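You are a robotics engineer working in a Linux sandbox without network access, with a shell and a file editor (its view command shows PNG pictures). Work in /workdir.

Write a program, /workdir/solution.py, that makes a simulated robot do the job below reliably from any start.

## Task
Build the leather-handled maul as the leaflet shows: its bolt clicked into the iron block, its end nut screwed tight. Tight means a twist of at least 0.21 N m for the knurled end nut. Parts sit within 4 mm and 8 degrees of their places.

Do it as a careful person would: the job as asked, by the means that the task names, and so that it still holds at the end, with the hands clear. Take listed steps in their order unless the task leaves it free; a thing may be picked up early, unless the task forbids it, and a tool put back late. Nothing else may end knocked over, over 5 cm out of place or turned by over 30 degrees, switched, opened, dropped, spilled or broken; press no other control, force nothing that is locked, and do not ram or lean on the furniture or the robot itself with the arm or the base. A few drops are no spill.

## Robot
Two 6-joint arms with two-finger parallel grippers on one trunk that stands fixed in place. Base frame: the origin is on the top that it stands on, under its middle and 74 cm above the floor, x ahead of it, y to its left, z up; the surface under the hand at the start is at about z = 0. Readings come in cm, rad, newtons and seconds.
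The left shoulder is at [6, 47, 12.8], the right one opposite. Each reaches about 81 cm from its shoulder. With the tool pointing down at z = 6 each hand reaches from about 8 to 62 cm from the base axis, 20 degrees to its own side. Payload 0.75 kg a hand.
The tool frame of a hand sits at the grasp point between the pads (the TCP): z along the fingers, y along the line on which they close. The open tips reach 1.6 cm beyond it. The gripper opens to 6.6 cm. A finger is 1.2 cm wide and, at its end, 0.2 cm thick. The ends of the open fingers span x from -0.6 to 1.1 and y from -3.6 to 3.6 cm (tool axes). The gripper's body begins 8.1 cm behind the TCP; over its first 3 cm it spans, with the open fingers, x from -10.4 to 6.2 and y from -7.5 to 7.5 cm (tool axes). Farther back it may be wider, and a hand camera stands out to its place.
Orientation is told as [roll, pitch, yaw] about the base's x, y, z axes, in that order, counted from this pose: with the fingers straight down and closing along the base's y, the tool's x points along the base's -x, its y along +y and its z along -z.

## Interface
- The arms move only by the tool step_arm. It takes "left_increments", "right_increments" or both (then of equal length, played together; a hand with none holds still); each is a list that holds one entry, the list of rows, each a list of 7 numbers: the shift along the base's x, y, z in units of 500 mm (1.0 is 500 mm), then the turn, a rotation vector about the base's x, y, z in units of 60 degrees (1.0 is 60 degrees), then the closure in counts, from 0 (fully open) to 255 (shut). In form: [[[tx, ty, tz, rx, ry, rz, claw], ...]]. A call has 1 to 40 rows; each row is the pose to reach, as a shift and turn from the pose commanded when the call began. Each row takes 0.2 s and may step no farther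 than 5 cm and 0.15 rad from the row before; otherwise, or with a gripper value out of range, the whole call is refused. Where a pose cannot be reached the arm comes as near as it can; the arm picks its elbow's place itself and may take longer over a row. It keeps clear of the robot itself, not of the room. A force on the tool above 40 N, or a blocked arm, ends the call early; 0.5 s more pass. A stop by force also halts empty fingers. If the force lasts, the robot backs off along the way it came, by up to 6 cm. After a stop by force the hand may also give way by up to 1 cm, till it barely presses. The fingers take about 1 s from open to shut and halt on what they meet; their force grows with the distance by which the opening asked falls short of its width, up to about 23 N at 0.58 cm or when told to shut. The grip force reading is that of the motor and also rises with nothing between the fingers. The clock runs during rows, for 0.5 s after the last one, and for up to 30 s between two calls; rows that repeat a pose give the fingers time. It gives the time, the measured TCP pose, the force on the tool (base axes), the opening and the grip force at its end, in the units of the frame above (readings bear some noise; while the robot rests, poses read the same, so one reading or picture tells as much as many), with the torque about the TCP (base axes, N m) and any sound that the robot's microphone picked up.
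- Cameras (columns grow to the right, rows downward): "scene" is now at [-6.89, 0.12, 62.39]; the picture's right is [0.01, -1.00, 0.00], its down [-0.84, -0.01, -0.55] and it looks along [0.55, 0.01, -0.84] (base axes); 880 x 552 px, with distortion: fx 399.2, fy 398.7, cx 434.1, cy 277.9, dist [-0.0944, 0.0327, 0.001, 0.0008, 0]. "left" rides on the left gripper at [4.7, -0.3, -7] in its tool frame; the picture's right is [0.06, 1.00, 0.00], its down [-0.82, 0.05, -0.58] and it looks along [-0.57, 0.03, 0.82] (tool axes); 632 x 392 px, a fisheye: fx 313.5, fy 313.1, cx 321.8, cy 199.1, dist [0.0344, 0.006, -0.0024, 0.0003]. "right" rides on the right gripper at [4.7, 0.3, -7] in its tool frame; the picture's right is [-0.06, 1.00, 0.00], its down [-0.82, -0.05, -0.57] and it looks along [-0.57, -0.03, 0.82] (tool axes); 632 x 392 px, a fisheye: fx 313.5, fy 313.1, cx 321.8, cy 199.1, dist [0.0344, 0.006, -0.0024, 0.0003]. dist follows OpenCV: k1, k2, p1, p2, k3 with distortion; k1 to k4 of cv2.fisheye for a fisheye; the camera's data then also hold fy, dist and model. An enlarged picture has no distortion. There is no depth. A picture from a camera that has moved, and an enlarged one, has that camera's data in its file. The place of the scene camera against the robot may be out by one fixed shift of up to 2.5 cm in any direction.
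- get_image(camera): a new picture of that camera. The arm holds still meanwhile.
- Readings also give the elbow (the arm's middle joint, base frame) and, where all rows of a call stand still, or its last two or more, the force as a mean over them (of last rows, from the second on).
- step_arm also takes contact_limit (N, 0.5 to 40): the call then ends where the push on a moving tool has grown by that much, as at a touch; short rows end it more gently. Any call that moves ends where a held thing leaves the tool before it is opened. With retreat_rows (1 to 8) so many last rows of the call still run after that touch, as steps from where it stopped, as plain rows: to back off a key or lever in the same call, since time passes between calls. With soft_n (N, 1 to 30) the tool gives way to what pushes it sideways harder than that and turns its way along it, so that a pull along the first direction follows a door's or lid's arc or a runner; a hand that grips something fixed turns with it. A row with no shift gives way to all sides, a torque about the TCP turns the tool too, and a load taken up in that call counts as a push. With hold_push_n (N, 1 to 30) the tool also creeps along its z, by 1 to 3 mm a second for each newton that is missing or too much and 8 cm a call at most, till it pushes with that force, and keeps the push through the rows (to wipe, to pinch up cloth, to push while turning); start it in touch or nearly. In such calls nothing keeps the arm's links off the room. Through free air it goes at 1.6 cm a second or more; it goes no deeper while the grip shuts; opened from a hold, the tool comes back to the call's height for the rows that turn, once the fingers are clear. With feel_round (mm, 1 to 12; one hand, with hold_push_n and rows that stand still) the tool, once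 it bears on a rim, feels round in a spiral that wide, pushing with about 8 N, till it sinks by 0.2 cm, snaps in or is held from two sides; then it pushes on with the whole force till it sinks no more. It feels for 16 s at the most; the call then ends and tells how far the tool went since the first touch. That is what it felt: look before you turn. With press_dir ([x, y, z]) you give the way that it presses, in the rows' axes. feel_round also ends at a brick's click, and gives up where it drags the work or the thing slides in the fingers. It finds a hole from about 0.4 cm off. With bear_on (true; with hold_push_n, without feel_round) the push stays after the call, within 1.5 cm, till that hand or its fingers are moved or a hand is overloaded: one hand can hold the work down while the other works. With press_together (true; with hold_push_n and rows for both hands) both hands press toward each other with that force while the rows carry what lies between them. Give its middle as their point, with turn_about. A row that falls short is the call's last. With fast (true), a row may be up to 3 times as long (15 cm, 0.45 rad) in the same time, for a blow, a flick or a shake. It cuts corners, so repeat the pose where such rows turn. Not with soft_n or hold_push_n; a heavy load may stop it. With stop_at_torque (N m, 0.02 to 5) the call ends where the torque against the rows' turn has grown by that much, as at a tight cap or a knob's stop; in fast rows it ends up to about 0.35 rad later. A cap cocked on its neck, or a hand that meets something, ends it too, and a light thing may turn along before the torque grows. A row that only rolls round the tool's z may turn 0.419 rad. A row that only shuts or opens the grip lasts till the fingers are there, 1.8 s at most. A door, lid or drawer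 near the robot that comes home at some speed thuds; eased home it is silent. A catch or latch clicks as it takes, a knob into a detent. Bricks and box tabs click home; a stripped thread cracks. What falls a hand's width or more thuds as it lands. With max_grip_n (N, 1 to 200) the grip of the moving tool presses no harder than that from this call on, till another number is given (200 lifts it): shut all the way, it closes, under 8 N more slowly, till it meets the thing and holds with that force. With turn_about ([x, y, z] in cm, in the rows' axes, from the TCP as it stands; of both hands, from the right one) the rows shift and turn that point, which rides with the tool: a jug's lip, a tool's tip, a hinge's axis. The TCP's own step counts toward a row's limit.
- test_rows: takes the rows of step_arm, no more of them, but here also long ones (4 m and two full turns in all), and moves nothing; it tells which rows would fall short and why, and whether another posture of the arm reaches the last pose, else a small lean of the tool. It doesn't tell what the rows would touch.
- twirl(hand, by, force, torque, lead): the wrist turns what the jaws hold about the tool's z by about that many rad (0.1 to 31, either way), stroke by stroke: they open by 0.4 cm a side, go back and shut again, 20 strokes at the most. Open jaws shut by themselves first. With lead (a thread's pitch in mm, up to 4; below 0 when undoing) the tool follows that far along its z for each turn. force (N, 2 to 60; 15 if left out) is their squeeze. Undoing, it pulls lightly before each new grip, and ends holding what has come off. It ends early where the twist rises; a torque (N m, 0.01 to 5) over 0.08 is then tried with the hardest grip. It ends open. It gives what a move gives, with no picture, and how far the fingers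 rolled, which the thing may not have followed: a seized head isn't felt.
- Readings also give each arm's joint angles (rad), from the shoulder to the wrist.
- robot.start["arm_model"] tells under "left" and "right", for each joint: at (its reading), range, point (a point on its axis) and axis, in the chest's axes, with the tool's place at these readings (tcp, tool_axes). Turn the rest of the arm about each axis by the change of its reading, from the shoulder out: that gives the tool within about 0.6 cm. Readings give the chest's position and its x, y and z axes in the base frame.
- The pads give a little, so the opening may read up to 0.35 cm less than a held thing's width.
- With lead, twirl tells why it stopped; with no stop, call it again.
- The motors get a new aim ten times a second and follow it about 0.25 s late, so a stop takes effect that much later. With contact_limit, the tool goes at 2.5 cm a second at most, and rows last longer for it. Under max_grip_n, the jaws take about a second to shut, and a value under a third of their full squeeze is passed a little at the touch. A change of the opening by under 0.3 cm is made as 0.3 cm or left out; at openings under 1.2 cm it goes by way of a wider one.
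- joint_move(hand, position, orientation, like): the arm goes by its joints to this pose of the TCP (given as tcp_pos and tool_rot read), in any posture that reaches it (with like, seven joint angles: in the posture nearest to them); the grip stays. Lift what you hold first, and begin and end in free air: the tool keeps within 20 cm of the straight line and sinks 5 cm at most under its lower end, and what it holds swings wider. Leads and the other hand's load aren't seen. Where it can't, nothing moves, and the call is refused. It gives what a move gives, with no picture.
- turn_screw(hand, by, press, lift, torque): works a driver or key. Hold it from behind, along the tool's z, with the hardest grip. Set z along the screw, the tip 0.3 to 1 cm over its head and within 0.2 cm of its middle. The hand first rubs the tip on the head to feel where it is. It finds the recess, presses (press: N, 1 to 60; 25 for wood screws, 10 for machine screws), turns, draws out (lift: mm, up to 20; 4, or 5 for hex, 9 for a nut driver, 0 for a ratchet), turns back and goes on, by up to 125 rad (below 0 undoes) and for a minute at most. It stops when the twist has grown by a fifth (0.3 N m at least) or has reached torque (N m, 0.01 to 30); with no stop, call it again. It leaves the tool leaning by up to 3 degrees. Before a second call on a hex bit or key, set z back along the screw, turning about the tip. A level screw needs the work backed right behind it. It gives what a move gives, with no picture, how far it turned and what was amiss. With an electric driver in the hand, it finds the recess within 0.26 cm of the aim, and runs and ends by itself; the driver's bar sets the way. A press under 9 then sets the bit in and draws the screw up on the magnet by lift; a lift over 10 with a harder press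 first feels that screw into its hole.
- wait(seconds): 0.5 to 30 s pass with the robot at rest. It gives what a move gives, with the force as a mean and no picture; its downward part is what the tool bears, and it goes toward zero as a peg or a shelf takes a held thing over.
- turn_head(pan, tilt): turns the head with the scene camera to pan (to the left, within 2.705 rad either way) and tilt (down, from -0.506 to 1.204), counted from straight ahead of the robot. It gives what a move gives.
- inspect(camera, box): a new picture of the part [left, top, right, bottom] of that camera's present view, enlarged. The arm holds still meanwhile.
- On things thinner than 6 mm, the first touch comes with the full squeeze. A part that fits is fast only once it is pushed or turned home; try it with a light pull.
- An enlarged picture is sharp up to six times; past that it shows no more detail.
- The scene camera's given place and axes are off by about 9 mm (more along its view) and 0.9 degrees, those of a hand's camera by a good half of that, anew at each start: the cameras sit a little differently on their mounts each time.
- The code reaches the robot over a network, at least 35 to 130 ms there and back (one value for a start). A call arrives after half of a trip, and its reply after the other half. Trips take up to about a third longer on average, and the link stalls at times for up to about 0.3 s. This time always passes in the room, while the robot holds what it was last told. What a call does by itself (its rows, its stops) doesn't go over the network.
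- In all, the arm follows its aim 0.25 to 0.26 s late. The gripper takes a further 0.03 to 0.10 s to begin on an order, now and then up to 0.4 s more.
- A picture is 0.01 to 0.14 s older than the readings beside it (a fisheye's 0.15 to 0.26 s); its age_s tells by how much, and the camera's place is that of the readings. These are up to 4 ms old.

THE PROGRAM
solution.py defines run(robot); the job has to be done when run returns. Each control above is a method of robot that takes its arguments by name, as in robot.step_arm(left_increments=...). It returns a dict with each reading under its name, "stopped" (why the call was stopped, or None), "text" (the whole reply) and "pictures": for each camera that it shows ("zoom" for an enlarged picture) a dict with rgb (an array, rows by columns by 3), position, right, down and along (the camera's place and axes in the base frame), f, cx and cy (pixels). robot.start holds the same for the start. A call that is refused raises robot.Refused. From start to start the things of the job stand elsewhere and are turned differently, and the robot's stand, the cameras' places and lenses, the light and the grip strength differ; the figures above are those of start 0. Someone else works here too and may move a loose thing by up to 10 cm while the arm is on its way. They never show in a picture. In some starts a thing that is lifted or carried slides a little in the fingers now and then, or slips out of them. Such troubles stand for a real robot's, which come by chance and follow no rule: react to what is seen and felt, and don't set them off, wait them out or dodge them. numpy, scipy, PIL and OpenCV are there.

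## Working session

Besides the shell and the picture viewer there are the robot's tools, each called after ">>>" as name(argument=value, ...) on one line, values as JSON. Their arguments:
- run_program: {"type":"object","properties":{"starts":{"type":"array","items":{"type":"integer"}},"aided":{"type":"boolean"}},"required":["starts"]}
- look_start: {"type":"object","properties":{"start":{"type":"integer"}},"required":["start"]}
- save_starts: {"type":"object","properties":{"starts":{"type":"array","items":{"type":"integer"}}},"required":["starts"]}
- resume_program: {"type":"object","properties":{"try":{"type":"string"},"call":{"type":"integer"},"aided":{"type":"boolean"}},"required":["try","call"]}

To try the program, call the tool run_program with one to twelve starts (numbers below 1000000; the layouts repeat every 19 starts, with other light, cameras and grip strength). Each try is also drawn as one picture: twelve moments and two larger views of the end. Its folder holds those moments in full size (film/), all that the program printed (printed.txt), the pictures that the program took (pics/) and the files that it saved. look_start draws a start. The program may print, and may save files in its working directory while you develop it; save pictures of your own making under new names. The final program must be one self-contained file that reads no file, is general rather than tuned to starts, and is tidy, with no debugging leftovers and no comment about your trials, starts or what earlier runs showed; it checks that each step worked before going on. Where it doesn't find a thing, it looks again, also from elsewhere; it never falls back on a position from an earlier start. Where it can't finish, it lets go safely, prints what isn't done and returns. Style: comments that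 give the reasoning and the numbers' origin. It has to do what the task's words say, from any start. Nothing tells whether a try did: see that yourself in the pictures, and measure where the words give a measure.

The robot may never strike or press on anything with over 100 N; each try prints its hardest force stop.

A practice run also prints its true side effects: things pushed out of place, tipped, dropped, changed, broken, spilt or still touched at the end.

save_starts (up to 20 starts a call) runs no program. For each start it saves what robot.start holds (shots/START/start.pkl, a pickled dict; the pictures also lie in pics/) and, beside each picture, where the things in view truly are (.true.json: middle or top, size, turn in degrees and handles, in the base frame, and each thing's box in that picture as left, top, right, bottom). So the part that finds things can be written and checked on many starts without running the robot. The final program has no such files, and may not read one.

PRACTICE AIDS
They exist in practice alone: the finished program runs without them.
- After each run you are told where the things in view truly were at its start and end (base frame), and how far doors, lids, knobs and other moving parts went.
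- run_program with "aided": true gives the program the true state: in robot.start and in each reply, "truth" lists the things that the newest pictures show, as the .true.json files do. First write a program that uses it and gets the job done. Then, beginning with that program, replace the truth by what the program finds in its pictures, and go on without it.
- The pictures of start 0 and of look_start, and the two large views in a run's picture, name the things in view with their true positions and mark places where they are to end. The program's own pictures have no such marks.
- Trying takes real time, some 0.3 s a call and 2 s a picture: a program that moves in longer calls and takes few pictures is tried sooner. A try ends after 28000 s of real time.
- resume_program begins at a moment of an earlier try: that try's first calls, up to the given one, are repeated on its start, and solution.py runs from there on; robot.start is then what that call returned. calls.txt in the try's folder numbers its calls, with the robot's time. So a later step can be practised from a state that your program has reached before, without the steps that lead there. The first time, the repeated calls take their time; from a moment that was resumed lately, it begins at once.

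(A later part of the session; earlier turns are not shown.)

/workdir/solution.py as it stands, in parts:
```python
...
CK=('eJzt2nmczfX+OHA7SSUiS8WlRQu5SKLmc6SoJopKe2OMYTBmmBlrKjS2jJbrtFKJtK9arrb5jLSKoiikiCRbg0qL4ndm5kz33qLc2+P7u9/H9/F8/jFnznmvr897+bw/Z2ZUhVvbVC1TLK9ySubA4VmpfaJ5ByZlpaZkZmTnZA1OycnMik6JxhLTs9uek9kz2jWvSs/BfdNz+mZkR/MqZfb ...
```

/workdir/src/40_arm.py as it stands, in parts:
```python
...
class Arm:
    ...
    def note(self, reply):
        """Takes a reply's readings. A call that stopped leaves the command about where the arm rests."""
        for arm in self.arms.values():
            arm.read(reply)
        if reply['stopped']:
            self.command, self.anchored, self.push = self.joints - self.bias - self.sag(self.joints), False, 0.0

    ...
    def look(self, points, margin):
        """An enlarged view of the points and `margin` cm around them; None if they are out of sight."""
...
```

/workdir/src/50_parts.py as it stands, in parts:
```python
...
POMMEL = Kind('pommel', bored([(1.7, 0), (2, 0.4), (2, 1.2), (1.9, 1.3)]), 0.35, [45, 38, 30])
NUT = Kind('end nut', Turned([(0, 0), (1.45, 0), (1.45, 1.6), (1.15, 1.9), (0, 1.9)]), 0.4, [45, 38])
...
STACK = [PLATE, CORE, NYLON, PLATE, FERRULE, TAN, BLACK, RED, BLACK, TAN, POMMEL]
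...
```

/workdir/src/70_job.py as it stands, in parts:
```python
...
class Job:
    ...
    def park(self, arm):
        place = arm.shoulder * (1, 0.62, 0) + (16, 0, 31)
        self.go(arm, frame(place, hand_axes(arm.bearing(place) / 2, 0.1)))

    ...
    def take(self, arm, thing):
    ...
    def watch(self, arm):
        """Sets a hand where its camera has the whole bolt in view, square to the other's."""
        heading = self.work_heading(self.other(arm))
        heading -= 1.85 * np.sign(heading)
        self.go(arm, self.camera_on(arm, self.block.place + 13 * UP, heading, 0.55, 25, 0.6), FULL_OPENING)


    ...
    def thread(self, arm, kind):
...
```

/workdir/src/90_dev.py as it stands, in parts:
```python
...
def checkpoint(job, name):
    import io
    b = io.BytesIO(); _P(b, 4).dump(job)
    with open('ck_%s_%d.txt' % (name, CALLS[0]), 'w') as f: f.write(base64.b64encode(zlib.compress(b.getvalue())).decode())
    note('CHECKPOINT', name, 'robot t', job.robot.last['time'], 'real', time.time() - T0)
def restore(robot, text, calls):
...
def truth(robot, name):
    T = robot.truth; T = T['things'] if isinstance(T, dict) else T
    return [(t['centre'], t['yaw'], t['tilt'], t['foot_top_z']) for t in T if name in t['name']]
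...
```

```bash
cd /workdir && cat src/70_job.py src/90_dev.py x1.py x3.py build.py
```

```text
# ----------------------------------------------------------------------- job


class Trouble(Exception):
    """A step didn't work out."""


class Job:
    def __init__(self, robot):
        self.robot = robot
        self.arms = {}
        for side in ('left', 'right'):
            self.arms[side] = Arm(robot, side, self.arms)
        self.room = Room(self.arms)
        self.calibration = Calibration(self.arms)
        self.block = None
        self.stack = []  # (kind, height of its underside) of what is on the bolt
        self.axis = {}  # for each arm, the foot of the bolt's axis where that arm finds it

    def other(self, arm):
        return next(other for other in self.arms.values() if other is not arm)

    # -- moving

    def go(self, arm, pose, opening=None, margin=3.0):
        """Takes the hand to a pose by a free way."""
        if not arm.anchored:
            arm.anchor()
        goal = arm.solve(pose)
        path = None if goal is None else self.room.route(arm, goal, margin)
        if path is None:
            raise Trouble('no free way for the %s arm' % arm.side)
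        return arm.follow(path, opening=opening)

    def slide(self, arm, pose, speed=1.5, about=None, **options):
        """Takes the hand straight to a pose nearby."""
        path = arm.line(pose, about=about)
        if path is None:
            raise Trouble('the %s arm cannot reach' % arm.side)
        return arm.follow(path, speed, **options)

    def park(self, arm):
        place = arm.shoulder * (1, 0.62, 0) + (16, 0, 31)
        self.go(arm, frame(place, hand_axes(arm.bearing(place) / 2, 0.1)))

    def rise(self, arm):
        """Lifts a hand over all that may stand on the table, drawing it in if it is stretched out."""
        inward = unit((arm.shoulder - arm.pose[:3, 3]) * (1, 1, 0))
        for by in (0, 2, 4, 8):
            path = arm.line(moved(arm.pose, max(0, 28 - arm.pose[2, 3]) * UP + by * inward))
            if path is not None:
                return arm.follow(path)

    def camera_on(self, arm, target, heading, tilt, distance, off_axis=0.38):
        """The tool's pose with the target `distance` from the camera, `off_axis` rad from the tool's z."""
        axes = hand_axes(heading, tilt)
        local = arm.mount[:3, 3] + distance * np.array([-np.sin(off_axis), 0, np.cos(off_axis)])
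        return frame(target - axes @ local, axes)

    # -- looking

    def see(self, arm, thing, reach):
        """Looks for a standing thing within `reach` of where it is believed; tells whether it is there."""
        upright = frame(thing.place, rotation(yaw_of(thing.pose) * UP))
        view = arm.look(thing.points(), 0.7 * reach + 0.6)
        if view is None:
            return None
        lean = 0.06 if reach > 2 else 0.02
        fit = find(view, thing.kind.shape, upright, [reach] * 3 + [lean, lean, 1e-3], reach, min(reach, 1.5),
                   arm.fingers(0.1), (24, 12, 6, 3, 2.5) if thing.kind is BLOCK else (12, 6, 3, 2.5))
        if fit.support < 0.4:
            return None
        self.calibration.add(arm, fit, thing.floor, thing.kind is BLOCK)
        thing.pose, view.pose = fit.pose, arm.pose @ arm.mount
        return view

    def calibrate(self, arm):
        """Looks at the block from several sides."""
        seen = 0
        for aside, tilt, distance in ((0, 0.35, 24), (0.8, 0.6, 19), (0.5, 0.3, 28), (-0.6, 0.5, 27), (-0.7, 0.7, 19)):
            heading = arm.bearing(self.block.place) - aside * np.sign(arm.bearing(self.block.place))
            for more in (0, 0.15, 0.3):
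                pose = self.camera_on(arm, self.block.place + 2 * UP, heading, tilt + more, distance)
                joints = arm.solve(pose)
                if joints is not None and self.room.clearance(arm, joints)[0] > 3:
                    self.go(arm, pose)
                    view = self.see(arm, self.block, 4.5 if seen < 2 else 2.0)
                    if view is not None:
                        seen += 1
                        self.find_socket(arm, view)
                    break
        if seen < 3:
            raise Trouble('the block is not to be seen')

    # -- taking

    def plan_grasp(self, arm, thing):
        """The heading and lean with which the arm takes a thing most easily; None if it cannot."""
        kind, options = thing.kind, []
        opening = min(FULL_OPENING, 2 * kind.radius + 1.8)
        for rank, tilt in enumerate(kind.tilts):
            for heading in arm.bearing(thing.place) + np.radians(np.arange(-165, 166, 15)):
                grasp = kind.grasp(thing.pose, heading, tilt)
                joints = arm.solve(grasp)
                if joints is None:
                    continue
                paths = [arm.line(moved(grasp, shift), joints) for shift in (-6 * grasp[:3, 2], 7 * UP)]
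                if any(path is None for path in paths):
                    continue
                path = np.vstack(paths)
                room = self.room.clearance(arm, path, opening, [thing], floor=-10).min()
                if room > 0.5:
                    cost = (rank + 2 * max(0, 2 - room) + 5 * max(0, 0.6 - path[:, 4].min())
                            + 0.5 * abs(wrap(heading - self.work_heading(arm))) + 0.3 * np.abs(path[:, 3]).max())
                    options.append((cost, heading, tilt))
        return min(options)[1:] if options else None

    def work_heading(self, arm):
        """Half a radian off the arm's own line keeps its wrist bent all the way down the bolt."""
        bearing = arm.bearing(self.block.place)
        return bearing - 0.5 * np.sign(bearing)

    def take(self, arm, thing):
        kind = thing.kind
        plan = self.plan_grasp(arm, thing)
        if plan is None:
            raise Trouble('the %s is out of reach' % kind.name)
        opening = min(FULL_OPENING, 2 * kind.radius + 2.4)

        def short_of_grasp(by):
            grasp = kind.grasp(thing.pose, *plan)
            return moved(grasp, -by * grasp[:3, 2])

        self.go(arm, short_of_grasp(6), FULL_OPENING)
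        if self.see(arm, thing, 3.0) is None:
            raise Trouble('the %s is not there' % kind.name)
        self.slide(arm, short_of_grasp(3.0))
        if self.see(arm, thing, 0.8) is None:
            raise Trouble('the %s is not there' % kind.name)
        self.slide(arm, short_of_grasp(0), 1.0, opening=opening)
        self.in_hand = np.linalg.inv(arm.pose) @ thing.pose
        note('at grasp', difference(short_of_grasp(0), arm.pose))
        arm.grip(0)
        note('gap', arm.opening, 'F', arm.force)
        self.room.things.remove(thing)
        self.slide(arm, moved(arm.pose, 7 * UP), 1.0)
        note('lifted', arm.opening, 'F', arm.force)
        heights = np.arange(kind.radius / 2, kind.height, max(kind.radius, 1.5))
        arm.load = np.c_[apply(self.in_hand, np.outer(heights, UP)), np.full(len(heights), kind.radius)]

    def watch(self, arm):
        """Sets a hand where its camera has the whole bolt in view, square to the other's."""
        heading = self.work_heading(self.other(arm))
        heading -= 1.85 * np.sign(heading)
        self.go(arm, self.camera_on(arm, self.block.place + 13 * UP, heading, 0.55, 25, 0.6), FULL_OPENING)


    # -- putting on

    def sight(self, arm, held, fixed, level, reach):
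        """Measures the held thing against the fixed one, whose frame is on the axis at `level`.

        A camera is sharp across its sight and dull along it, so both hands'
        are used. The watching hand's own place is uncertain, but it is out by
        the same for both things.
        """
        guesses = [arm.pose @ self.in_hand, self.axis[arm.side] @ frame(level * UP)]
        # Unknown: a shift and turn each for the held thing, the fixed one and the watching camera.
        spread = np.r_[[1.0] * 3, [0.1] * 3, [1.0] * 3, 0.01, 0.01, 0.1, [0.3] * 3, [0.006] * 3]
        information, pull, found = np.diag(spread ** -2.0), np.zeros(18), []
        for camera in (arm, self.other(arm)):
            apart = self.axis[camera.side][:3, 3] - self.axis[arm.side][:3, 3]
            poses = [moved(guess, apart) for guess in guesses]
            view = camera.look([poses[0][:3, 3] + 1.5 * UP, poses[1][:3, 3] - 1.5 * UP], 1.8 + reach)
            solids = [(corners + apart, margin) for corners, margin in arm.fingers(0.08 if camera is arm else 0.2)]
            for k, shapes in enumerate((held, fixed)):
                slack = [reach, reach, reach, 0.05, 0.05, 0.1] if k == 0 else [reach, reach, reach, 0.01, 0.01, 0.03]
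                fit = find(view, Group(*shapes), poses[k], slack, reach, reach, solids, (10, 5, 3, 2.5))
                solids = solids + [(apply(fit.pose, shape.corners()), 0.05) for shape in shapes if k == 0]
                found.append(fit.support > 0.35)
                if not found[-1]:
                    continue
                # Blur widens or narrows an outline, which reads as 1 % of the distance.
                along = np.r_[0.01 * (poses[k][:3, 3] - view.eye), 0, 0, 0]
                weight = np.linalg.inv(fit.covariance + np.outer(along, along) + np.diag([1e-4] * 3 + [2e-5] * 3))
                rows = np.zeros((6, 18))
                rows[:, 6 * k:6 * k + 6], rows[:, 12:] = np.eye(6), np.eye(6) * (camera is not arm)
                information += rows.T @ weight @ rows
                pull += rows.T @ weight @ difference(poses[k], fit.pose)
        change = np.linalg.solve(information, pull).reshape(3, 6)
        part, post = (moved(guess, step[:3], step[3:]) for guess, step in zip(guesses, change))
        self.in_hand = np.linalg.inv(arm.pose) @ part
        self.axis[arm.side] = post @ frame(-level * UP)
        self.axis[self.other(arm).side] = moved(self.axis[arm.side], apart + change[2, :3])
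        relative = np.linalg.inv(post) @ part
        note('sight', found, 'rel', relative[:3, 3], 'lean', np.degrees(relative[:2, 2]), 'yaw', np.degrees(wrap(yaw_of(relative), np.pi / 3)),
             'hand', self.in_hand[:3, 3], 'post', post[:3, 3], np.degrees(post[:2, 2]))
        return relative if all(found) else None

    def on_axis(self, arm, height, keyed=False):
        """The tool's pose that has the held thing on the axis, its underside at `height`."""
        axis = self.axis[arm.side]
        yaw = yaw_of(np.linalg.inv(axis) @ arm.pose @ self.in_hand)
        if keyed:
            yaw -= wrap(yaw, np.pi / 3)
        return axis @ frame(height * UP, rotation(yaw * UP)) @ np.linalg.inv(self.in_hand)

    def over_axis(self, arm, height):
        """As on_axis, from afar: with the hand turned to its working heading."""
        pose = self.on_axis(arm, height)
        heading = np.arctan2(pose[1, 2], pose[0, 2])
        return moved(pose, turn=wrap(self.work_heading(arm) - heading) * UP, about=apply(pose, self.in_hand[:3, 3]))

    def height(self, arm):
        return (np.linalg.inv(self.axis[arm.side]) @ arm.pose @ self.in_hand)[2, 3]

    def release(self, arm, kind):
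        arm.grip(min(FULL_OPENING, 2 * kind.radius + 2.0))
        arm.load = np.empty((0, 4))
        back = -arm.pose[:3, 2]
        self.slide(arm, moved(arm.pose, (kind.radius + 4) * unit(back * (1, 1, 0.5))), 2.0)

    def post(self, level):
        """The shapes that stand on the axis from 5 cm under `level` up, in a frame at that level."""
        shapes = [kind.shape.raised(foot - level) for kind, foot in self.stack if foot + kind.height > level - 5]
        top = max([level - 6] + [foot + kind.height for kind, foot in self.stack])
        return shapes + [shaft(top - SOCKET_FLOOR).raised(SOCKET_FLOOR - level)]

    def thread(self, arm, kind):
        foot = max([BOSS_TOP] + [foot + below.height for below, foot in self.stack])
        self.go(arm, self.over_axis(arm, BOLT_TOP + 2.2))
        self.sight(arm, [kind.shape], self.post(BOLT_TOP), BOLT_TOP, 0.8)
        for gap in (0.7, 0.3, 0.2):
            self.slide(arm, self.on_axis(arm, BOLT_TOP + gap), 0.5)
            relative = self.sight(arm, [kind.shape], self.post(BOLT_TOP), BOLT_TOP, 0.25)
            if relative is not None and np.hypot(*relative[:2, 3]) < 0.07:
                break
        self.slide(arm, self.on_axis(arm, BOLT_TOP - 0.8), 0.3, touching=True)
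        note('entered', self.height(arm) - BOLT_TOP, arm.opening)
        if kind is NYLON:
            self.slide(arm, self.on_axis(arm, foot + 0.7), 1.5)
            self.sight(arm, [kind.shape], [CORE.shape.raised(-CORE.height)], foot, 0.4)
            self.slide(arm, self.on_axis(arm, foot - 0.8), 0.3, touching=True)
            foot = self.stack[-1][1]
        lowest = foot if lean_of(arm.pose @ frame(axes=FINGERS_DOWN)) > 0.92 else max(foot, BOLT_TOP - 12.5)
        self.slide(arm, self.on_axis(arm, lowest), 1.0, touching=True)
        note('lowered', self.height(arm) - lowest, arm.opening)
        self.release(arm, kind)
        self.stack.append((kind, foot))

    def find_socket(self, arm, view):
        starts = [self.block.pose @ frame(axes=rotation(yaw * UP)) for yaw in np.arange(6) * np.pi / 18]
        fit = max((Fit(view, hexagon(SOCKET_FLATS, BOSS_TOP), start, [0.04] * 3 + [0.003, 0.003, 0.15], arm.fingers(0.1))
                   for start in starts), key=lambda fit: fit.support)
        note('socket', fit.support, np.degrees(wrap(yaw_of(fit.pose), np.pi / 3)))
        self.block.pose = frame(self.block.place, fit.pose[:3, :3])

    def set_bolt(self, arm):
        held = [HEAD, shaft(HEAD_HEIGHT, 7)]
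        fixed = [IRON.raised(-BOSS_TOP), BOSS.raised(-BOSS_TOP), hexagon(SOCKET_FLATS, 0)]
        pose = arm.pose @ self.in_hand
        view = arm.look([pose[:3, 3], pose[:3, 3] + 2 * UP], 1.5)
        fit = max((find(view, Group(*held), pose @ frame(axes=rotation(yaw * UP)), [0.4] * 3 + [0.04, 0.04, 0.2], 0.4, 0.4,
                        arm.fingers(0.08), (12, 6, 3, 2.5)) for yaw in np.arange(4) * np.pi / 12), key=lambda fit: fit.support)
        self.in_hand = np.linalg.inv(arm.pose) @ fit.pose
        # Of the six ways in which the head fits, the one that suits the arm.
        over = self.on_axis(arm, BOSS_TOP + 1.5, keyed=True)
        options = []
        for sixth in range(6):
            pose = moved(over, turn=sixth * np.pi / 3 * UP, about=self.axis[arm.side][:3, 3])
            joints = arm.solve(pose)
            if joints is not None and joints[4] > 0.35:
                heading = np.arctan2(pose[1, 2], pose[0, 2])
                options.append((abs(wrap(heading - self.work_heading(arm))), sixth, pose))
        self.go(arm, min(options)[2])
        self.sight(arm, held, fixed, BOSS_TOP, 0.6)
        for gap in (0.5, 0.3, 0.2, 0.2, 0.2):
            self.slide(arm, self.on_axis(arm, BOSS_TOP + gap, keyed=True), 0.5)
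            relative = self.sight(arm, held, fixed, BOSS_TOP, 0.2)
            if gap < 0.4 and relative is not None and np.hypot(*relative[:2, 3]) < 0.03:
                break
        checkpoint(self, 'aligned')
        self.slide(arm, self.on_axis(arm, BOSS_TOP - 0.6, keyed=True), 0.2, touching=True)
        note('entered', self.height(arm) - BOSS_TOP, arm.opening)
        self.slide(arm, self.on_axis(arm, SOCKET_FLOOR, keyed=True), 0.3, touching=True)
        for push in (8, 14, 20, 26, 32):
            reply = self.slide(arm, arm.pose, touching=True, push=push)
            note('push', push, reply.get('heard'), self.height(arm), truth(self.robot, 'bolt'))
            if reply.get('heard'):
                break
        self.slide(arm, arm.pose, touching=True)
        self.release(arm, BOLT)
        self.room.things.append(Thing(BOLT, self.axis[arm.side] @ frame(SOCKET_FLOOR * UP)))


import pickle, os, time, base64, zlib
np.set_printoptions(precision=2, suppress=True, linewidth=200)
LOG = []; CALLS = [0]; T0 = time.time()
def note(*a):
    a = [np.round(x, 2) if isinstance(x, (float, np.ndarray)) else x for x in a]
    with open('notes.txt', 'a') as f: print('[%d]' % CALLS[0], *a, file=f)
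class Recorder:
    def __init__(s, robot): s.r = robot; s.start = robot.start; s.Refused = robot.Refused; s.last = robot.start; s.truth = robot.start.get('truth')
    def __getattr__(s, name):
        def call(**kw):
            r = getattr(s.r, name)(**kw); CALLS[0] += 1
            if r.get('truth'): s.truth = r['truth']
            for p in r.get('pictures', {}).values(): p['call'] = CALLS[0]
            if 'left_tcp_pos' in r: s.last = r
            if r.get('stopped'): note('STOPPED', r['stopped'])
            for k in r:
                if 'sound' in k or 'heard' in k: note('SOUND', k, r[k])
            LOG.append(dict(call=CALLS[0], name=name, kw=kw, r={k: v for k, v in r.items() if k != 'pictures'}))
            return r
        return call
_view_init = View.__init__
def _vi(s, picture, pose=None):
    _view_init(s, picture, pose); s.call = picture.get('call', 0)
View.__init__ = _vi
_find = find
def find(view, shape, pose, *a, **k):
    t = time.process_time(); f = _find(view, shape, pose, *a, **k)
    LOG.append(dict(call=view.call, name='find', cam=view.pose.copy(), args=pickle_shapes((shape, pose, a, k)), pose=f.pose.copy(), support=f.support, cov=f.covariance))
    d = difference(pose, f.pose)
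    note('  find', view.call, 'sup', f.support, 'd', d[:3], np.degrees(d[3:]).round(1), 't', time.process_time() - t)
    return f
def pickle_shapes(o):
    if isinstance(o, (list, tuple)): return type(o)(pickle_shapes(x) for x in o)
    if isinstance(o, dict): return {k: pickle_shapes(x) for k, x in o.items()}
    if type(o).__name__ in ('Turned', 'Lines', 'Group', 'Prism'): return {'__cls__': type(o).__name__, **pickle_shapes(o.__dict__)}
    return o
class _P(pickle.Pickler):
    def persistent_id(s, o):
        if isinstance(o, Recorder): return 'robot'
        if isinstance(o, Kind): return 'kind:' + o.name
        if isinstance(o, type) and o.__name__ in globals() and globals()[o.__name__] is o and o.__module__ == Job.__module__: return 'cls:' + o.__name__
    def reducer_override(s, o):
        if type(o).__module__ == Job.__module__ and not isinstance(o, type) and hasattr(o, '__dict__'):
            d = dict(o.__dict__)
            if isinstance(o, View): d['smoothed'] = {}; d['rgb'] = np.zeros(d['rgb'].shape, np.uint8)
            import copyreg
            return copyreg._reconstructor, (type(o), object, None), d
        return NotImplemented
def checkpoint(job, name):
    import io
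    b = io.BytesIO(); _P(b, 4).dump(job)
    with open('ck_%s_%d.txt' % (name, CALLS[0]), 'w') as f: f.write(base64.b64encode(zlib.compress(b.getvalue())).decode())
    note('CHECKPOINT', name, 'robot t', job.robot.last['time'], 'real', time.time() - T0)
def restore(robot, text, calls):
    import io
    class U(pickle.Unpickler):
        def persistent_load(s, i):
            if i == 'robot': return robot
            if i[:4] == 'cls:': return globals()[i[4:]]
            return next(v for v in globals().values() if isinstance(v, Kind) and v.name == i[5:])
    CALLS[0] = calls
    return U(io.BytesIO(zlib.decompress(base64.b64decode(text)))).load()
def truth_things(robot, noise=0.8):
    T = robot.truth; T = T['things'] if isinstance(T, dict) else T; rng = np.random.default_rng(0); sh = rng.normal(0, noise, 2); out = []
    names = {'iron': BLOCK, 'nylon': NYLON, 'plate': PLATE, 'ferrule': FERRULE, 'core': CORE, 'tan ': TAN, 'black': BLACK, 'red ': RED, 'pommel': POMMEL, 'bolt': BOLT, 'nut': NUT}
    for t in T:
        for n, k in names.items():
            if n in t['name']: out.append(Thing(k, frame([*(np.array(t['centre'][:2]) + sh), t['foot_top_z'][0]])))
    return out
def truth(robot, name):
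    T = robot.truth; T = T['things'] if isinstance(T, dict) else T
    return [(t['centre'], t['yaw'], t['tilt'], t['foot_top_z']) for t in T if name in t['name']]
def run(robot):
    robot = Recorder(robot)
    try: experiment(robot)
    except Exception:
        import traceback; note(traceback.format_exc()); print(traceback.format_exc()[-80:])
    finally:
        note('END real', time.time() - T0, 'robot', robot.last['time'])
        pickle.dump(LOG, open('log.pkl', 'wb'))
def experiment(robot):
    job = Job(robot); L, R = job.arms['left'], job.arms['right']
    for a in (L, R): note('mount', a.find_mount(robot.start['pictures'][a.side]))
    job.room.things = truth_things(robot); job.block = next(t for t in job.room.things if t.kind is BLOCK)
    for a in (L, R): job.rise(a)
    for a in (L, R): job.park(a)
    for a in (R, L):
        job.calibrate(a); note('offsets', np.degrees(a.offsets), job.block.place, 'bias', a.bias * 1e3)
        if a is R: job.park(a)
    job.watch(R)
    job.axis = {s: frame(job.block.place * (1, 1, 0), rotation(yaw_of(job.block.pose) * UP)) for s in job.arms}
    checkpoint(job, 'cal')
    job.take(L, next(t for t in job.room.things if t.kind is BOLT))
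    job.set_bolt(L)
    checkpoint(job, 'entered')
    for a in (L, R): a.look(job.block.place + np.array([[0, 0, 2], [0, 0, 6]]), 1.5)
    note(truth(robot, 'bolt'), truth(robot, 'iron'), (L.pose @ job.in_hand)[:3, 3])
def experiment(robot):
    job = restore(robot, *CK); L, R = job.arms['left'], job.arms['right']
    for a in (L, R): a.push = 0.0
    loose = [t for t in job.room.things]
    job.room.things.append(Thing(BOLT, job.axis['left'] @ frame(SOCKET_FLOOR * UP)))
    for i, k in enumerate(STACK[:5]):
        th = next(t for t in loose if t.kind is k); loose.remove(th)
        job.take(L, th); checkpoint(job, 'took%d' % i); job.thread(L, k)
        R.look(job.block.place + np.array([[0, 0, job.stack[-1][1] + z] for z in (-2, 4)]), 2.5)
        note(truth(robot, k.name.split()[0]), truth(robot, 'bolt'), truth(robot, 'iron'))
        checkpoint(job, 'part%d' % i)
import sys,glob,os
src=''.join(open(f).read() for f in sorted(glob.glob('src/[0-8]*.py')))
if len(sys.argv)>1:
    src+=open('src/90_dev.py').read()+open(sys.argv[1]).read()
    if len(sys.argv)>2:
        f=glob.glob(sys.argv[2])[-1]; n=int(f[:-4].split('_')[-1]); src+='\nCK=(%r,%d)\n'%(open(f).read(),n); print('resume call',n,f)
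open('solution.py','w').write(src.rstrip()+'\n'); compile(src,'solution.py','exec')
```

```bash
cd /workdir && cat lib.py ov.py tools.py t_plan.py; ls runs; nproc; free -g; cat shots/0/pics/000_scene.true.json | head -60
```

```text
import pickle,time,glob,json,sys
from PIL import Image
import tools
exec(compile(''.join(open(f).read() for f in sorted(glob.glob('/workdir/src/[1-8]*.py'))),'solution_src','exec'))
np.set_printoptions(precision=2,suppress=True,linewidth=200)
def draw(view,shape,pose,img=None,col=(0,255,0),solids=(),spacing=5):
    img=view.rgb.copy() if img is None else img
    for p in Outline(view,shape,pose,spacing,solids).pixels:
        x,y=int(round(p[0])),int(round(p[1])); img[y,x]=col; img[y,x+1]=col; img[y+1,x]=col
    return img
def show(ims,cols=2,scale=1,out='tmp/a.png'):
    tools.montage([Image.fromarray(i) if isinstance(i,np.ndarray) else i for i in ims],out,cols,scale)
def loadpic(f):
    j=json.load(open(f[:-4]+'.json')); j['rgb']=np.array(Image.open(f).convert('RGB')); return j
class Fake: pass
def unshape(o):
    if isinstance(o,(list,tuple)): return type(o)(unshape(x) for x in o)
    if isinstance(o,dict) and '__cls__' in o:
        x=object.__new__(globals()[o['__cls__']]); x.__dict__.update({k:unshape(v) for k,v in o.items() if k!='__cls__'}); return x
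    if isinstance(o,dict): return {k:unshape(v) for k,v in o.items()}
    return o
class Run:
    def __init__(s,name):
        s.dir=sorted(glob.glob(f'/workdir/runs/{name}*'))[0]; s.log=pickle.load(open(s.dir+'/log.pkl','rb'))
        calls=[e['call'] for e in s.log if e['name'] in('get_image','inspect')]
        files=sorted(glob.glob(s.dir+'/pics/*.png'),key=lambda f:int(f.split('/')[-1].split('_')[0]))
        s.files=dict(zip(calls,files[len(files)-len(calls):]))
    def finds(s,call): return [e for e in s.log if e['name']=='find' and e['call']==call]
    def view(s,call):
        f=s.finds(call); return View(loadpic(s.files[call]),f[0]['cam'] if f else None)
    def overlay(s,call,gamma=.75,prior=False):
        v=s.view(call); img=(255*(v.rgb/255.)**gamma).astype(np.uint8)
        for e,c in zip(s.finds(call),[(0,255,0),(0,255,255),(255,0,255),(255,255,0)]*5):
            shape,pose,a,k=unshape(e['args']); solids=k.get('solids',a[3] if len(a)>3 else ())
            if prior: draw(v,shape,pose,img,(255,0,0),solids,9)
            draw(v,shape,e['pose'],img,c,solids,7)
        return img
import io,base64,zlib
def load_job(f):
    class U(pickle.Unpickler):
        def persistent_load(s, i):
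            if i == 'robot': return None
            if i[:4] == 'cls:': return globals()[i[4:]]
            return next(v for v in globals().values() if isinstance(v, Kind) and v.name == i[5:])
    return U(io.BytesIO(zlib.decompress(base64.b64decode(open(f).read())))).load()
def note(*a): pass
def checkpoint(*a): pass
from lib import *
r=Run(sys.argv[1]); cols=int(sys.argv[2]); sc=float(sys.argv[3])
show([r.overlay(int(c)) for c in sys.argv[4:]],cols,sc)
from PIL import Image
import sys
def montage(files,out,cols=2,scale=1.0):
    ims=[Image.open(f).convert('RGB') if isinstance(f,str) else f for f in files]
    ims=[im.resize((int(im.width*scale),int(im.height*scale)),Image.LANCZOS) for im in ims]
    w=max(i.width for i in ims);h=max(i.height for i in ims)
    rows=(len(ims)+cols-1)//cols
    W=Image.new('RGB',(w*cols,h*rows))
    for i,im in enumerate(ims): W.paste(im,((i%cols)*w,(i//cols)*h))
    W.save(out)
if __name__=='__main__':
    montage(sys.argv[4:],sys.argv[1],int(sys.argv[2]),float(sys.argv[3]))
from lib import *
def note(*a): pass
names = {'iron': BLOCK, 'nylon': NYLON, 'plate': PLATE, 'ferrule': FERRULE, 'core': CORE, 'tan ': TAN, 'black': BLACK, 'red ': RED, 'pommel': POMMEL, 'bolt': BOLT, 'nut': NUT}
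def world(s):
    r=Fake(); r.start=pickle.load(open(f'shots/{s}/start.pkl','rb')); job=Job(r)
    T=json.load(open(f'shots/{s}/pics/000_scene.true.json'))['things']
    job.room.things=[Thing(k,frame([*t['centre'][:2],t['foot_top_z'][0]])) for t in T for n,k in names.items() if n in t['name']]
    job.block=next(t for t in job.room.things if t.kind is BLOCK)
    for a in job.arms.values():
        def follow(path,*x,a=a,**k): a.joints=path[-1]; return {'stopped':None}
        a.follow=follow
    return job
if __name__=='__main__':
  for s in map(int,sys.argv[1:]):
    job=world(s); L,R=job.arms.values(); t=time.time()
    for a in (L,R): job.rise(a)
    for a in (L,R): job.park(a)
    n=[]
    job.see=lambda arm,th,reach: n.append(arm.side[0]) or 1
    job.calibrate(R); job.park(R); job.calibrate(L); job.watch(R)
    out=[]
    for k in [BOLT]+STACK+[NUT]:
        th=next(t for t in job.room.things if t.kind is k); a=L if th.place[1]>job.block.place[1] else R
        if k is TAN and a.side=='right' and len(out)==6: job.park(R); job.watch(L)
        p=job.plan_grasp(a,th); out.append('%s:%s'%(k.name[:3],None if p is None else '%d/%d'%(np.degrees(wrap(p[0]-a.bearing(th.place))),round(np.degrees(p[1])))))
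        if k is BOLT: th.pose=frame(job.block.place+[0,0,2.2])
        else: job.room.things.remove(th)
    print(s,''.join(n),' '.join(out),'%.1f'%(time.time()-t))
002_start1
003_start0
004_start0
005_start0
006_start0
007_start0
007_start7
008_start0
009_start0
009_start7
010_start0
011_start0
012_start0
013_start0
2
               total        used        free      shared  buff/cache   available
Mem:               3           0           3           0           0           3
Swap:              0           0           0
{"time_s": 0.0, "things": [{"name": "iron block", "centre": [37.7, -1.3, 1.8], "size": [12.4, 12.4, 3.5], "yaw": 153.0, "tilt": 0, "foot_top_z": [0.0, 3.5], "box": [418, 233, 485, 291]}, {"name": "nylon maul head", "centre": [35.6, 14.7, 3.2], "size": [5.6, 5.6, 5.6], "yaw": -91.0, "tilt": 0, "foot_top_z": [0.4, 6.0], "box": [346, 241, 381, 282]}, {"name": "brass end plate", "centre": [26.5, 29.3, 0.9], "size": [5.2, 5.2, 0.9], "yaw": -91.0, "tilt": 0, "foot_top_z": [0.4, 1.3], "box": [264, 297, 295, 324]}, {"name": "brass end plate", "centre": [26.4, 21.3, 0.9], "size": [5.2, 5.2, 0.9], "yaw": -91.0, "tilt": 0, "foot_top_z": [0.4, 1.3], "box": [308, 298, 339, 326]}, {"name": "silver ferrule", "centre": [26.3, 13.8, 1.2], "size": [4.4, 4.4, 1.5], "yaw": -91.0, "tilt": 0, "foot_top_z": [0.4, 1.9], "box": [352, 301, 378, 325]}, {"name": "steel core weight", "centre": [35.9, 21.7, 3.1], "size": [3.1, 3.1, 5.4], "yaw": -91.0, "tilt": 0, "foot_top_z": [0.4, 5.8], "box": [316, 246, 339, 275]}, {"name": "tan leather grip ring", "centre": [34.8, -16.5, 1.2], "size": [3.4, 3.4, 1.6], "yaw": -90.0, "tilt": 0, "foot_top_z": [0.4, 2.0], "box": [524, 264, 543, 284]}, {"name": "black leather grip ring", "centre": [26.3, -16.5, 1.2], "size": [3.4, 3.4, 1.6], "yaw": -90.0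, "tilt": 0, "foot_top_z": [0.4, 2.0], "box": [529, 303, 550, 325]}, {"name": "black leather grip ring", "centre": [34.8, -30.5, 1.2], "size": [3.4, 3.4, 1.6], "yaw": -90.0, "tilt": 0, "foot_top_z": [0.4, 2.0], "box": [597, 265, 618, 285]}, {"name": "red leather grip ring", "centre": [34.8, -23.5, 1.2], "size": [3.4, 3.4, 1.6], "yaw": -90.0, "tilt": 0, "foot_top_z": [0.4, 2.0], "box": [560, 265, 581, 284]}, {"name": "tan leather grip ring", "centre": [26.3, -23.5, 1.2], "size": [3.4, 3.4, 1.6], "yaw": -90.0, "tilt": 0, "foot_top_z": [0.4, 2.0], "box": [568, 304, 590, 325]}, {"name": "brass pommel", "centre": [26.3, -31.0, 1.1], "size": [4.0, 4.0, 1.3], "yaw": -90.0, "tilt": 0, "foot_top_z": [0.4, 1.7], "box": [608, 304, 633, 326]}, {"name": "long hex bolt", "centre": [36.0, 29.2, 10.6], "size": [1.7, 2.0, 20.5], "yaw": -91.0, "tilt": 0, "foot_top_z": [0.4, 20.9], "box": [249, 187, 296, 269]}, {"name": "knurled end nut", "centre": [30.8, -37.0, 1.4], "size": [2.9, 2.9, 1.9], "yaw": -90.0, "tilt": 0, "foot_top_z": [0.4, 2.3], "box": [636, 284, 656, 302]}, {"name": "head parts tray", "centre": [30.9, 21.8, 0.9], "size": [25.0, 20.0, 1.7], "yaw": -91.0, "tilt": 0, "foot_top_z": [0.0, 1.7], "box": [245, 245, 398, 343]}, {"name": "grip parts tray", "centre": [30.3, -26.5, 0.7], "size": [29.0, 18.0, 1.3], "yaw": -90.0, "tilt": 0, "foot_top_z": [0.0, 1.3], "box": [507, 254, 683, 345]}]}
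```

View /workdir/start0/pics/000_scene.png

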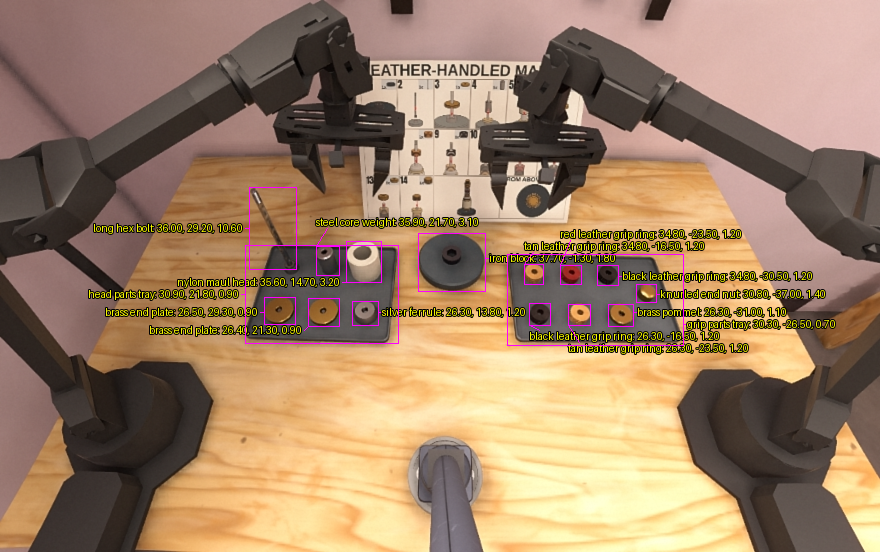

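```bash
cd /workdir && cat > x4.py <<'EOF'
def experiment(robot):
    job = restore(robot, *CK); L, R = job.arms['left'], job.arms['right']
    job.stack = [(k, f + 0.1) for k, f in job.stack]
    loose = [t for t in job.room.things]
    job.park(L); job.park(R); job.watch(L)
    for i, k in enumerate(STACK[5:]):
        th = next(t for t in loose if t.kind is k); loose.remove(th)
        job.take(R, th); job.thread(R, k)
        L.look(job.block.place + np.array([[0, 0, job.stack[-1][1] + z] for z in (-2, 4)]), 2.5)
        note(truth(robot, k.name.split()[0] + ' ' if k is not POMMEL else 'pommel'), truth(robot, 'bolt'), truth(robot, 'iron'))
        checkpoint(job, 'part%d' % (i + 5))
    job.take(R, next(t for t in loose if t.kind is NUT))
    checkpoint(job, 'tooknut')
EOF
python3 build.py x4.py 'runs/013_start0/ck_part4*'
```

```text
resume call 172 runs/013_start0/ck_part4_172.txt
```

>>> resume_program(try="013_start0", call=172, aided=true)

```text
start 0: the program ran to its end; ended at 524 s after 145 calls; force stops 0; side effects: maul nut is still touched; picture: runs/014_start0/film.png
truly, at the start (base frame, cm): iron block middle [37.7, -1.3, 1.8], turned 153.0 degrees; nylon maul head middle [35.6, 14.7, 3.2], turned -91.0 degrees; brass end plate middle [26.5, 29.3, 0.9], turned -91.0 degrees; brass end plate middle [26.4, 21.3, 0.9], turned -91.0 degrees; silver ferrule middle [26.3, 13.8, 1.2], turned -91.0 degrees; steel core weight middle [35.9, 21.7, 3.1], turned -91.0 degrees; tan leather grip ring middle [34.8, -16.5, 1.2], turned -90.0 degrees; black leather grip ring middle [26.3, -16.5, 1.2], turned -90.0 degrees; black leather grip ring middle [34.8, -30.5, 1.2], turned -90.0 degrees; red leather grip ring middle [34.8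, -23.5, 1.2], turned -90.0 degrees; tan leather grip ring middle [26.3, -23.5, 1.2], turned -90.0 degrees; brass pommel middle [26.3, -31.0, 1.1], turned -90.0 degrees; long hex bolt middle [36.0, 29.2, 10.6], turned -91.0 degrees; knurled end nut middle [30.8, -37.0, 1.4], turned -90.0 degrees; head parts tray middle [30.9, 21.8, 0.9], turned -91.0 degrees; grip parts tray middle [30.3, -26.5, 0.7], turned -90.0 degrees
truly, at the end (base frame, cm): iron block middle [37.8, -1.3, 1.8], turned 153.0 degrees; nylon maul head middle [37.7, -1.4, 7.3], turned -101.0 degrees; brass end plate middle [37.7, -1.4, 4.1], turned -40.0 degrees; brass end plate middle [37.7, -1.4, 10.6], turned -22.0 degrees; silver ferrule middle [37.8, -1.3, 11.8], turned -104.0 degrees; steel core weight middle [37.8, -1.4, 7.2], turned -44.0 degrees; tan leather grip ring middle [37.8, -1.3, 13.3], turned -35.0 degrees; black leather grip ring middle [37.7, -1.3, 14.9], turned -60.0 degrees; black leather grip ring middle [37.8, -1.3, 18.1], turned -3.0 degrees; red leather grip ring middle [37.8, -1.3, 16.5], turned -44.0 degrees; tan leather grip ring middle [37.8, -1.3, 19.7], turned -71.0 degrees; brass pommel middle [37.8, -1.3, 21.1], turned -51.0 degrees; long hex bolt middle [37.8, -1.3, 12.4], turned -87.0 degrees; knurled end nut middle [30.6, -36.9, 8.5], turned -90.0 degrees; grip parts tray middle [30.3, -26.5, 0.7], turned -90.0 degrees; head parts tray middle [30.9, 21.8, 0.9], turned -91.0 degrees
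```

```bash
cd /workdir && grep -v -E '  find|moved' runs/014*/notes.txt | sed 's/np.True_/1/g; s/np.False_/0/g' | cut -c1-200
```

```text
[180] at grasp [-0.04  0.04 -0.02 -0.    0.    0.  ]
[181] gap 3.3 F [-0.4  2.   5.4]
[182] lifted 3.3 F [ 0.9 -0.1 -4.6]
[185] sight [1, 1, 1, 1] rel [-0.25 -0.43  2.37] lean [-0.05  0.47] yaw -8.77 hand [1.2  0.01 1.63] post [37.88 -0.79 22.73] [ 0.04 -0.07]
[188] sight [1, 1, 1, 1] rel [-0.09  0.06  0.54] lean [-0.17 -0.16] yaw -8.9 hand [1.12 0.01 1.74] post [38.03 -0.73 22.78] [-0.34 -0.39]
[191] sight [1, 1, 1, 1] rel [-0.01 -0.    0.48] lean [-0.39 -0.44] yaw -8.9 hand [1.12 0.01 1.76] post [37.96 -0.72 22.69] [-0.49 -0.78]
[192] entered -0.75 3.3
[193] lowered 0.3 3.3
[196] [([37.8, -1.3, 13.3], -35.0, 0, [12.5, 14.1]), ([26.3, -23.5, 1.2], -90.0, 0, [0.4, 2.0])] [([37.8, -1.3, 12.4], -87.0, 0, [2.2, 22.7])] [([37.8, -1.3, 1.8], 153.0, 0, [0.0, 3.5])]
[196] CHECKPOINT part5 robot t 340.7 real 334.71
[201] at grasp [-0.11 -0.11 -0.18 -0.    0.    0.  ]
[202] gap 3.3 F [-1.3  1.7  3.8]
[203] lifted 3.3 F [-0.4 -0.7 -4.1]
[206] sight [1, 1, 1, 1] rel [-0.09  0.38  2.61] lean [-0.05  1.06] yaw 26.43 hand [1.12 0.02 1.56] post [37.89 -0.75 22.66] [-0.08 -0.57]
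[209] sight [1, 1, 1, 1] rel [-0.04  0.08  0.66] lean [-0.11  0.13] yaw 26.43 hand [1.07 0.02 1.64] post [37.93 -0.72 22.84] [-0.23 -0.64]
[212] sight [1, 1, 1, 1] rel [-0.02  0.01  0.4 ] lean [-0.02 -0.16] yaw 26.46 hand [1.11 0.02 1.61] post [37.85 -0.74 22.85] [-0.12 -0.75]
[213] entered -0.83 3.3
[214] lowered 0.02 3.3
[217] [([37.8, -1.3, 14.9], -59.0, 0, [14.1, 15.7]), ([34.8, -30.5, 1.2], -90.0, 0, [0.4, 2.0])] [([37.8, -1.3, 12.4], -87.0, 0, [2.2, 22.7])] [([37.8, -1.3, 1.8], 153.0, 0, [0.0, 3.5])]
[217] CHECKPOINT part6 robot t 372.2 real 400.81
[222] at grasp [ 0.07 -0.08  0.   -0.    0.    0.  ]
[223] gap 3.25 F [-1.  -3.   1.4]
[224] lifted 3.25 F [ 0.3  0.2 -4.9]
[227] sight [1, 1, 1, 1] rel [-0.03  0.11  2.45] lean [-0.4  -0.19] yaw -16.5 hand [1.39 0.01 1.34] post [37.69 -0.81 22.8 ] [-0.03 -0.57]
[230] sight [1, 1, 1, 1] rel [ 0.13 -0.01  0.85] lean [0.05 0.08] yaw -16.73 hand [1.27 0.   1.55] post [37.93 -0.73 22.8 ] [-0.1  -0.54]
[233] sight [1, 1, 1, 1] rel [ 0.09 -0.05  0.11] lean [ 0.46 -0.39] yaw -16.87 hand [1.29 0.   1.56] post [37.88 -0.77 22.89] [ 0.07 -0.76]
[236] sight [1, 1, 1, 1] rel [-0.09  0.    0.2 ] lean [-0.09  0.11] yaw -16.9 hand [1.28 0.   1.56] post [37.91 -0.76 22.93] [-0.06 -0.88]
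[237] entered -1.0 3.25
[238] lowered 0.1 3.25
[241] [([37.8, -1.3, 16.5], -44.0, 0, [15.7, 17.3])] [([37.8, -1.3, 12.4], -87.0, 0, [2.2, 22.7])] [([37.8, -1.3, 1.8], 153.0, 0, [0.0, 3.5])]
[241] CHECKPOINT part7 robot t 405.7 real 472.04
[246] at grasp [-0.02  0.05  0.   -0.   -0.    0.  ]
[247] gap 3.3 F [0.1 2.2 3.1]
[248] lifted 3.3 F [-0.1 -0.5 -3.8]
[251] sight [1, 1, 1, 1] rel [0.04 0.09 2.78] lean [-1.13  0.06] yaw 22.87 hand [1.42 0.02 1.3 ] post [37.68 -0.82 22.84] [-0.01 -0.4 ]
[254] sight [1, 1, 1, 1] rel [-0.09 -0.04  0.9 ] lean [-0.15  0.12] yaw 22.65 hand [1.45 0.02 1.28] post [37.7  -0.87 22.84] [-0.21 -0.55]
[257] sight [1, 1, 1, 1] rel [0.03 0.06 0.19] lean [-0.22 -0.47] yaw 22.72 hand [1.32 0.01 1.49] post [37.9  -0.72 22.92] [-0.33 -0.83]
[258] entered -0.96 3.3
[259] lowered -0.07 3.3
[262] [([37.7, -1.3, 14.9], -60.0, 0, [14.1, 15.7]), ([37.8, -1.3, 18.1], -3.0, 0, [17.3, 18.9])] [([37.8, -1.3, 12.4], -87.0, 0, [2.2, 22.7])] [([37.8, -1.3, 1.8], 153.0, 0, [0.0, 3.5])]
[262] CHECKPOINT part8 robot t 440.5 real 546.03
[267] at grasp [ 0.03  0.05 -0.08  0.   -0.    0.  ]
[268] gap 3.3 F [-1.1 -1.9  2.1]
[269] lifted 3.3 F [ 1.8  0.7 -4.8]
[272] sight [1, 1, 1, 1] rel [ 0.01 -0.05  2.51] lean [-0.8   0.75] yaw 18.4 hand [1.35 0.03 1.27] post [37.58 -0.93 22.85] [-0.9  -0.53]
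[275] sight [1, 1, 1, 1] rel [0.07 0.06 0.52] lean [ 0.14 -0.33] yaw 18.24 hand [1.26 0.02 1.53] post [37.72 -0.79 22.82] [-0.75 -0.24]
[278] sight [1, 1, 1, 1] rel [ 0.11 -0.01  0.19] lean [0.23 0.45] yaw 18.24 hand [1.24 0.02 1.57] post [37.73 -0.76 22.8 ] [-0.19  0.08]
[281] sight [1, 1, 1, 1] rel [ 0.06 -0.07  0.51] lean [0.03 0.38] yaw 18.39 hand [1.23 0.02 1.55] post [37.78 -0.75 22.81] [-0.07  0.26]
[282] entered -1.02 3.27
[283] lowered -0.05 3.27
[286] [([37.8, -1.3, 13.3], -35.0, 0, [12.5, 14.1]), ([37.8, -1.3, 19.7], -71.0, 0, [18.9, 20.5])] [([37.8, -1.3, 12.4], -87.0, 0, [2.2, 22.7])] [([37.8, -1.3, 1.8], 153.0, 0, [0.0, 3.5])]
[286] CHECKPOINT part9 robot t 473.2 real 616.02
[291] at grasp [-0.08 -0.26 -0.14 -0.01  0.01 -0.  ]
[292] gap 3.9 F [-2.1 -0.5  6.4]
[293] lifted 3.9 F [-0.3  0.2 -4.7]
[296] sight [1, 1, 1, 1] rel [-0.31  0.13  2.27] lean [-0.11 -0.72] yaw -28.73 hand [1.16 0.02 1.65] post [37.81 -0.76 22.68] [-0.46 -0.18]
[299] sight [1, 1, 1, 1] rel [-0.17  0.02  0.48] lean [0.34 0.  ] yaw -29.13 hand [1.17 0.02 1.63] post [37.83 -0.79 22.74] [0.04 0.1 ]
[302] sight [1, 1, 1, 1] rel [-0.05  0.07  0.21] lean [-0.02 -0.23] yaw -29.37 hand [1.16 0.02 1.66] post [37.86 -0.8  22.67] [ 0.05 -0.06]
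[305] sight [1, 1, 1, 1] rel [0.01 0.01 0.15] lean [ 0.31 -0.06] yaw -29.48 hand [1.16 0.02 1.66] post [37.77 -0.74 22.6 ] [ 0.06 -0.03]
[306] entered -0.78 3.85
[307] lowered 0.13 3.85
[310] [([37.8, -1.3, 21.1], -51.0, 0, [20.5, 21.8])] [([37.8, -1.3, 12.4], -87.0, 0, [2.2, 22.7])] [([37.8, -1.3, 1.8], 153.0, 0, [0.0, 3.5])]
[310] CHECKPOINT part10 robot t 506.9 real 686.51
[315] at grasp [-0.13 -0.01 -0.08  0.    0.01  0.  ]
[316] gap 2.83 F [-2.5 -1.  -0.1]
[317] lifted 2.83 F [ 0.4 -0.1 -5.3]
[317] CHECKPOINT tooknut robot t 523.4 real 711.36
[317] END real 711.36 robot 523.4
```

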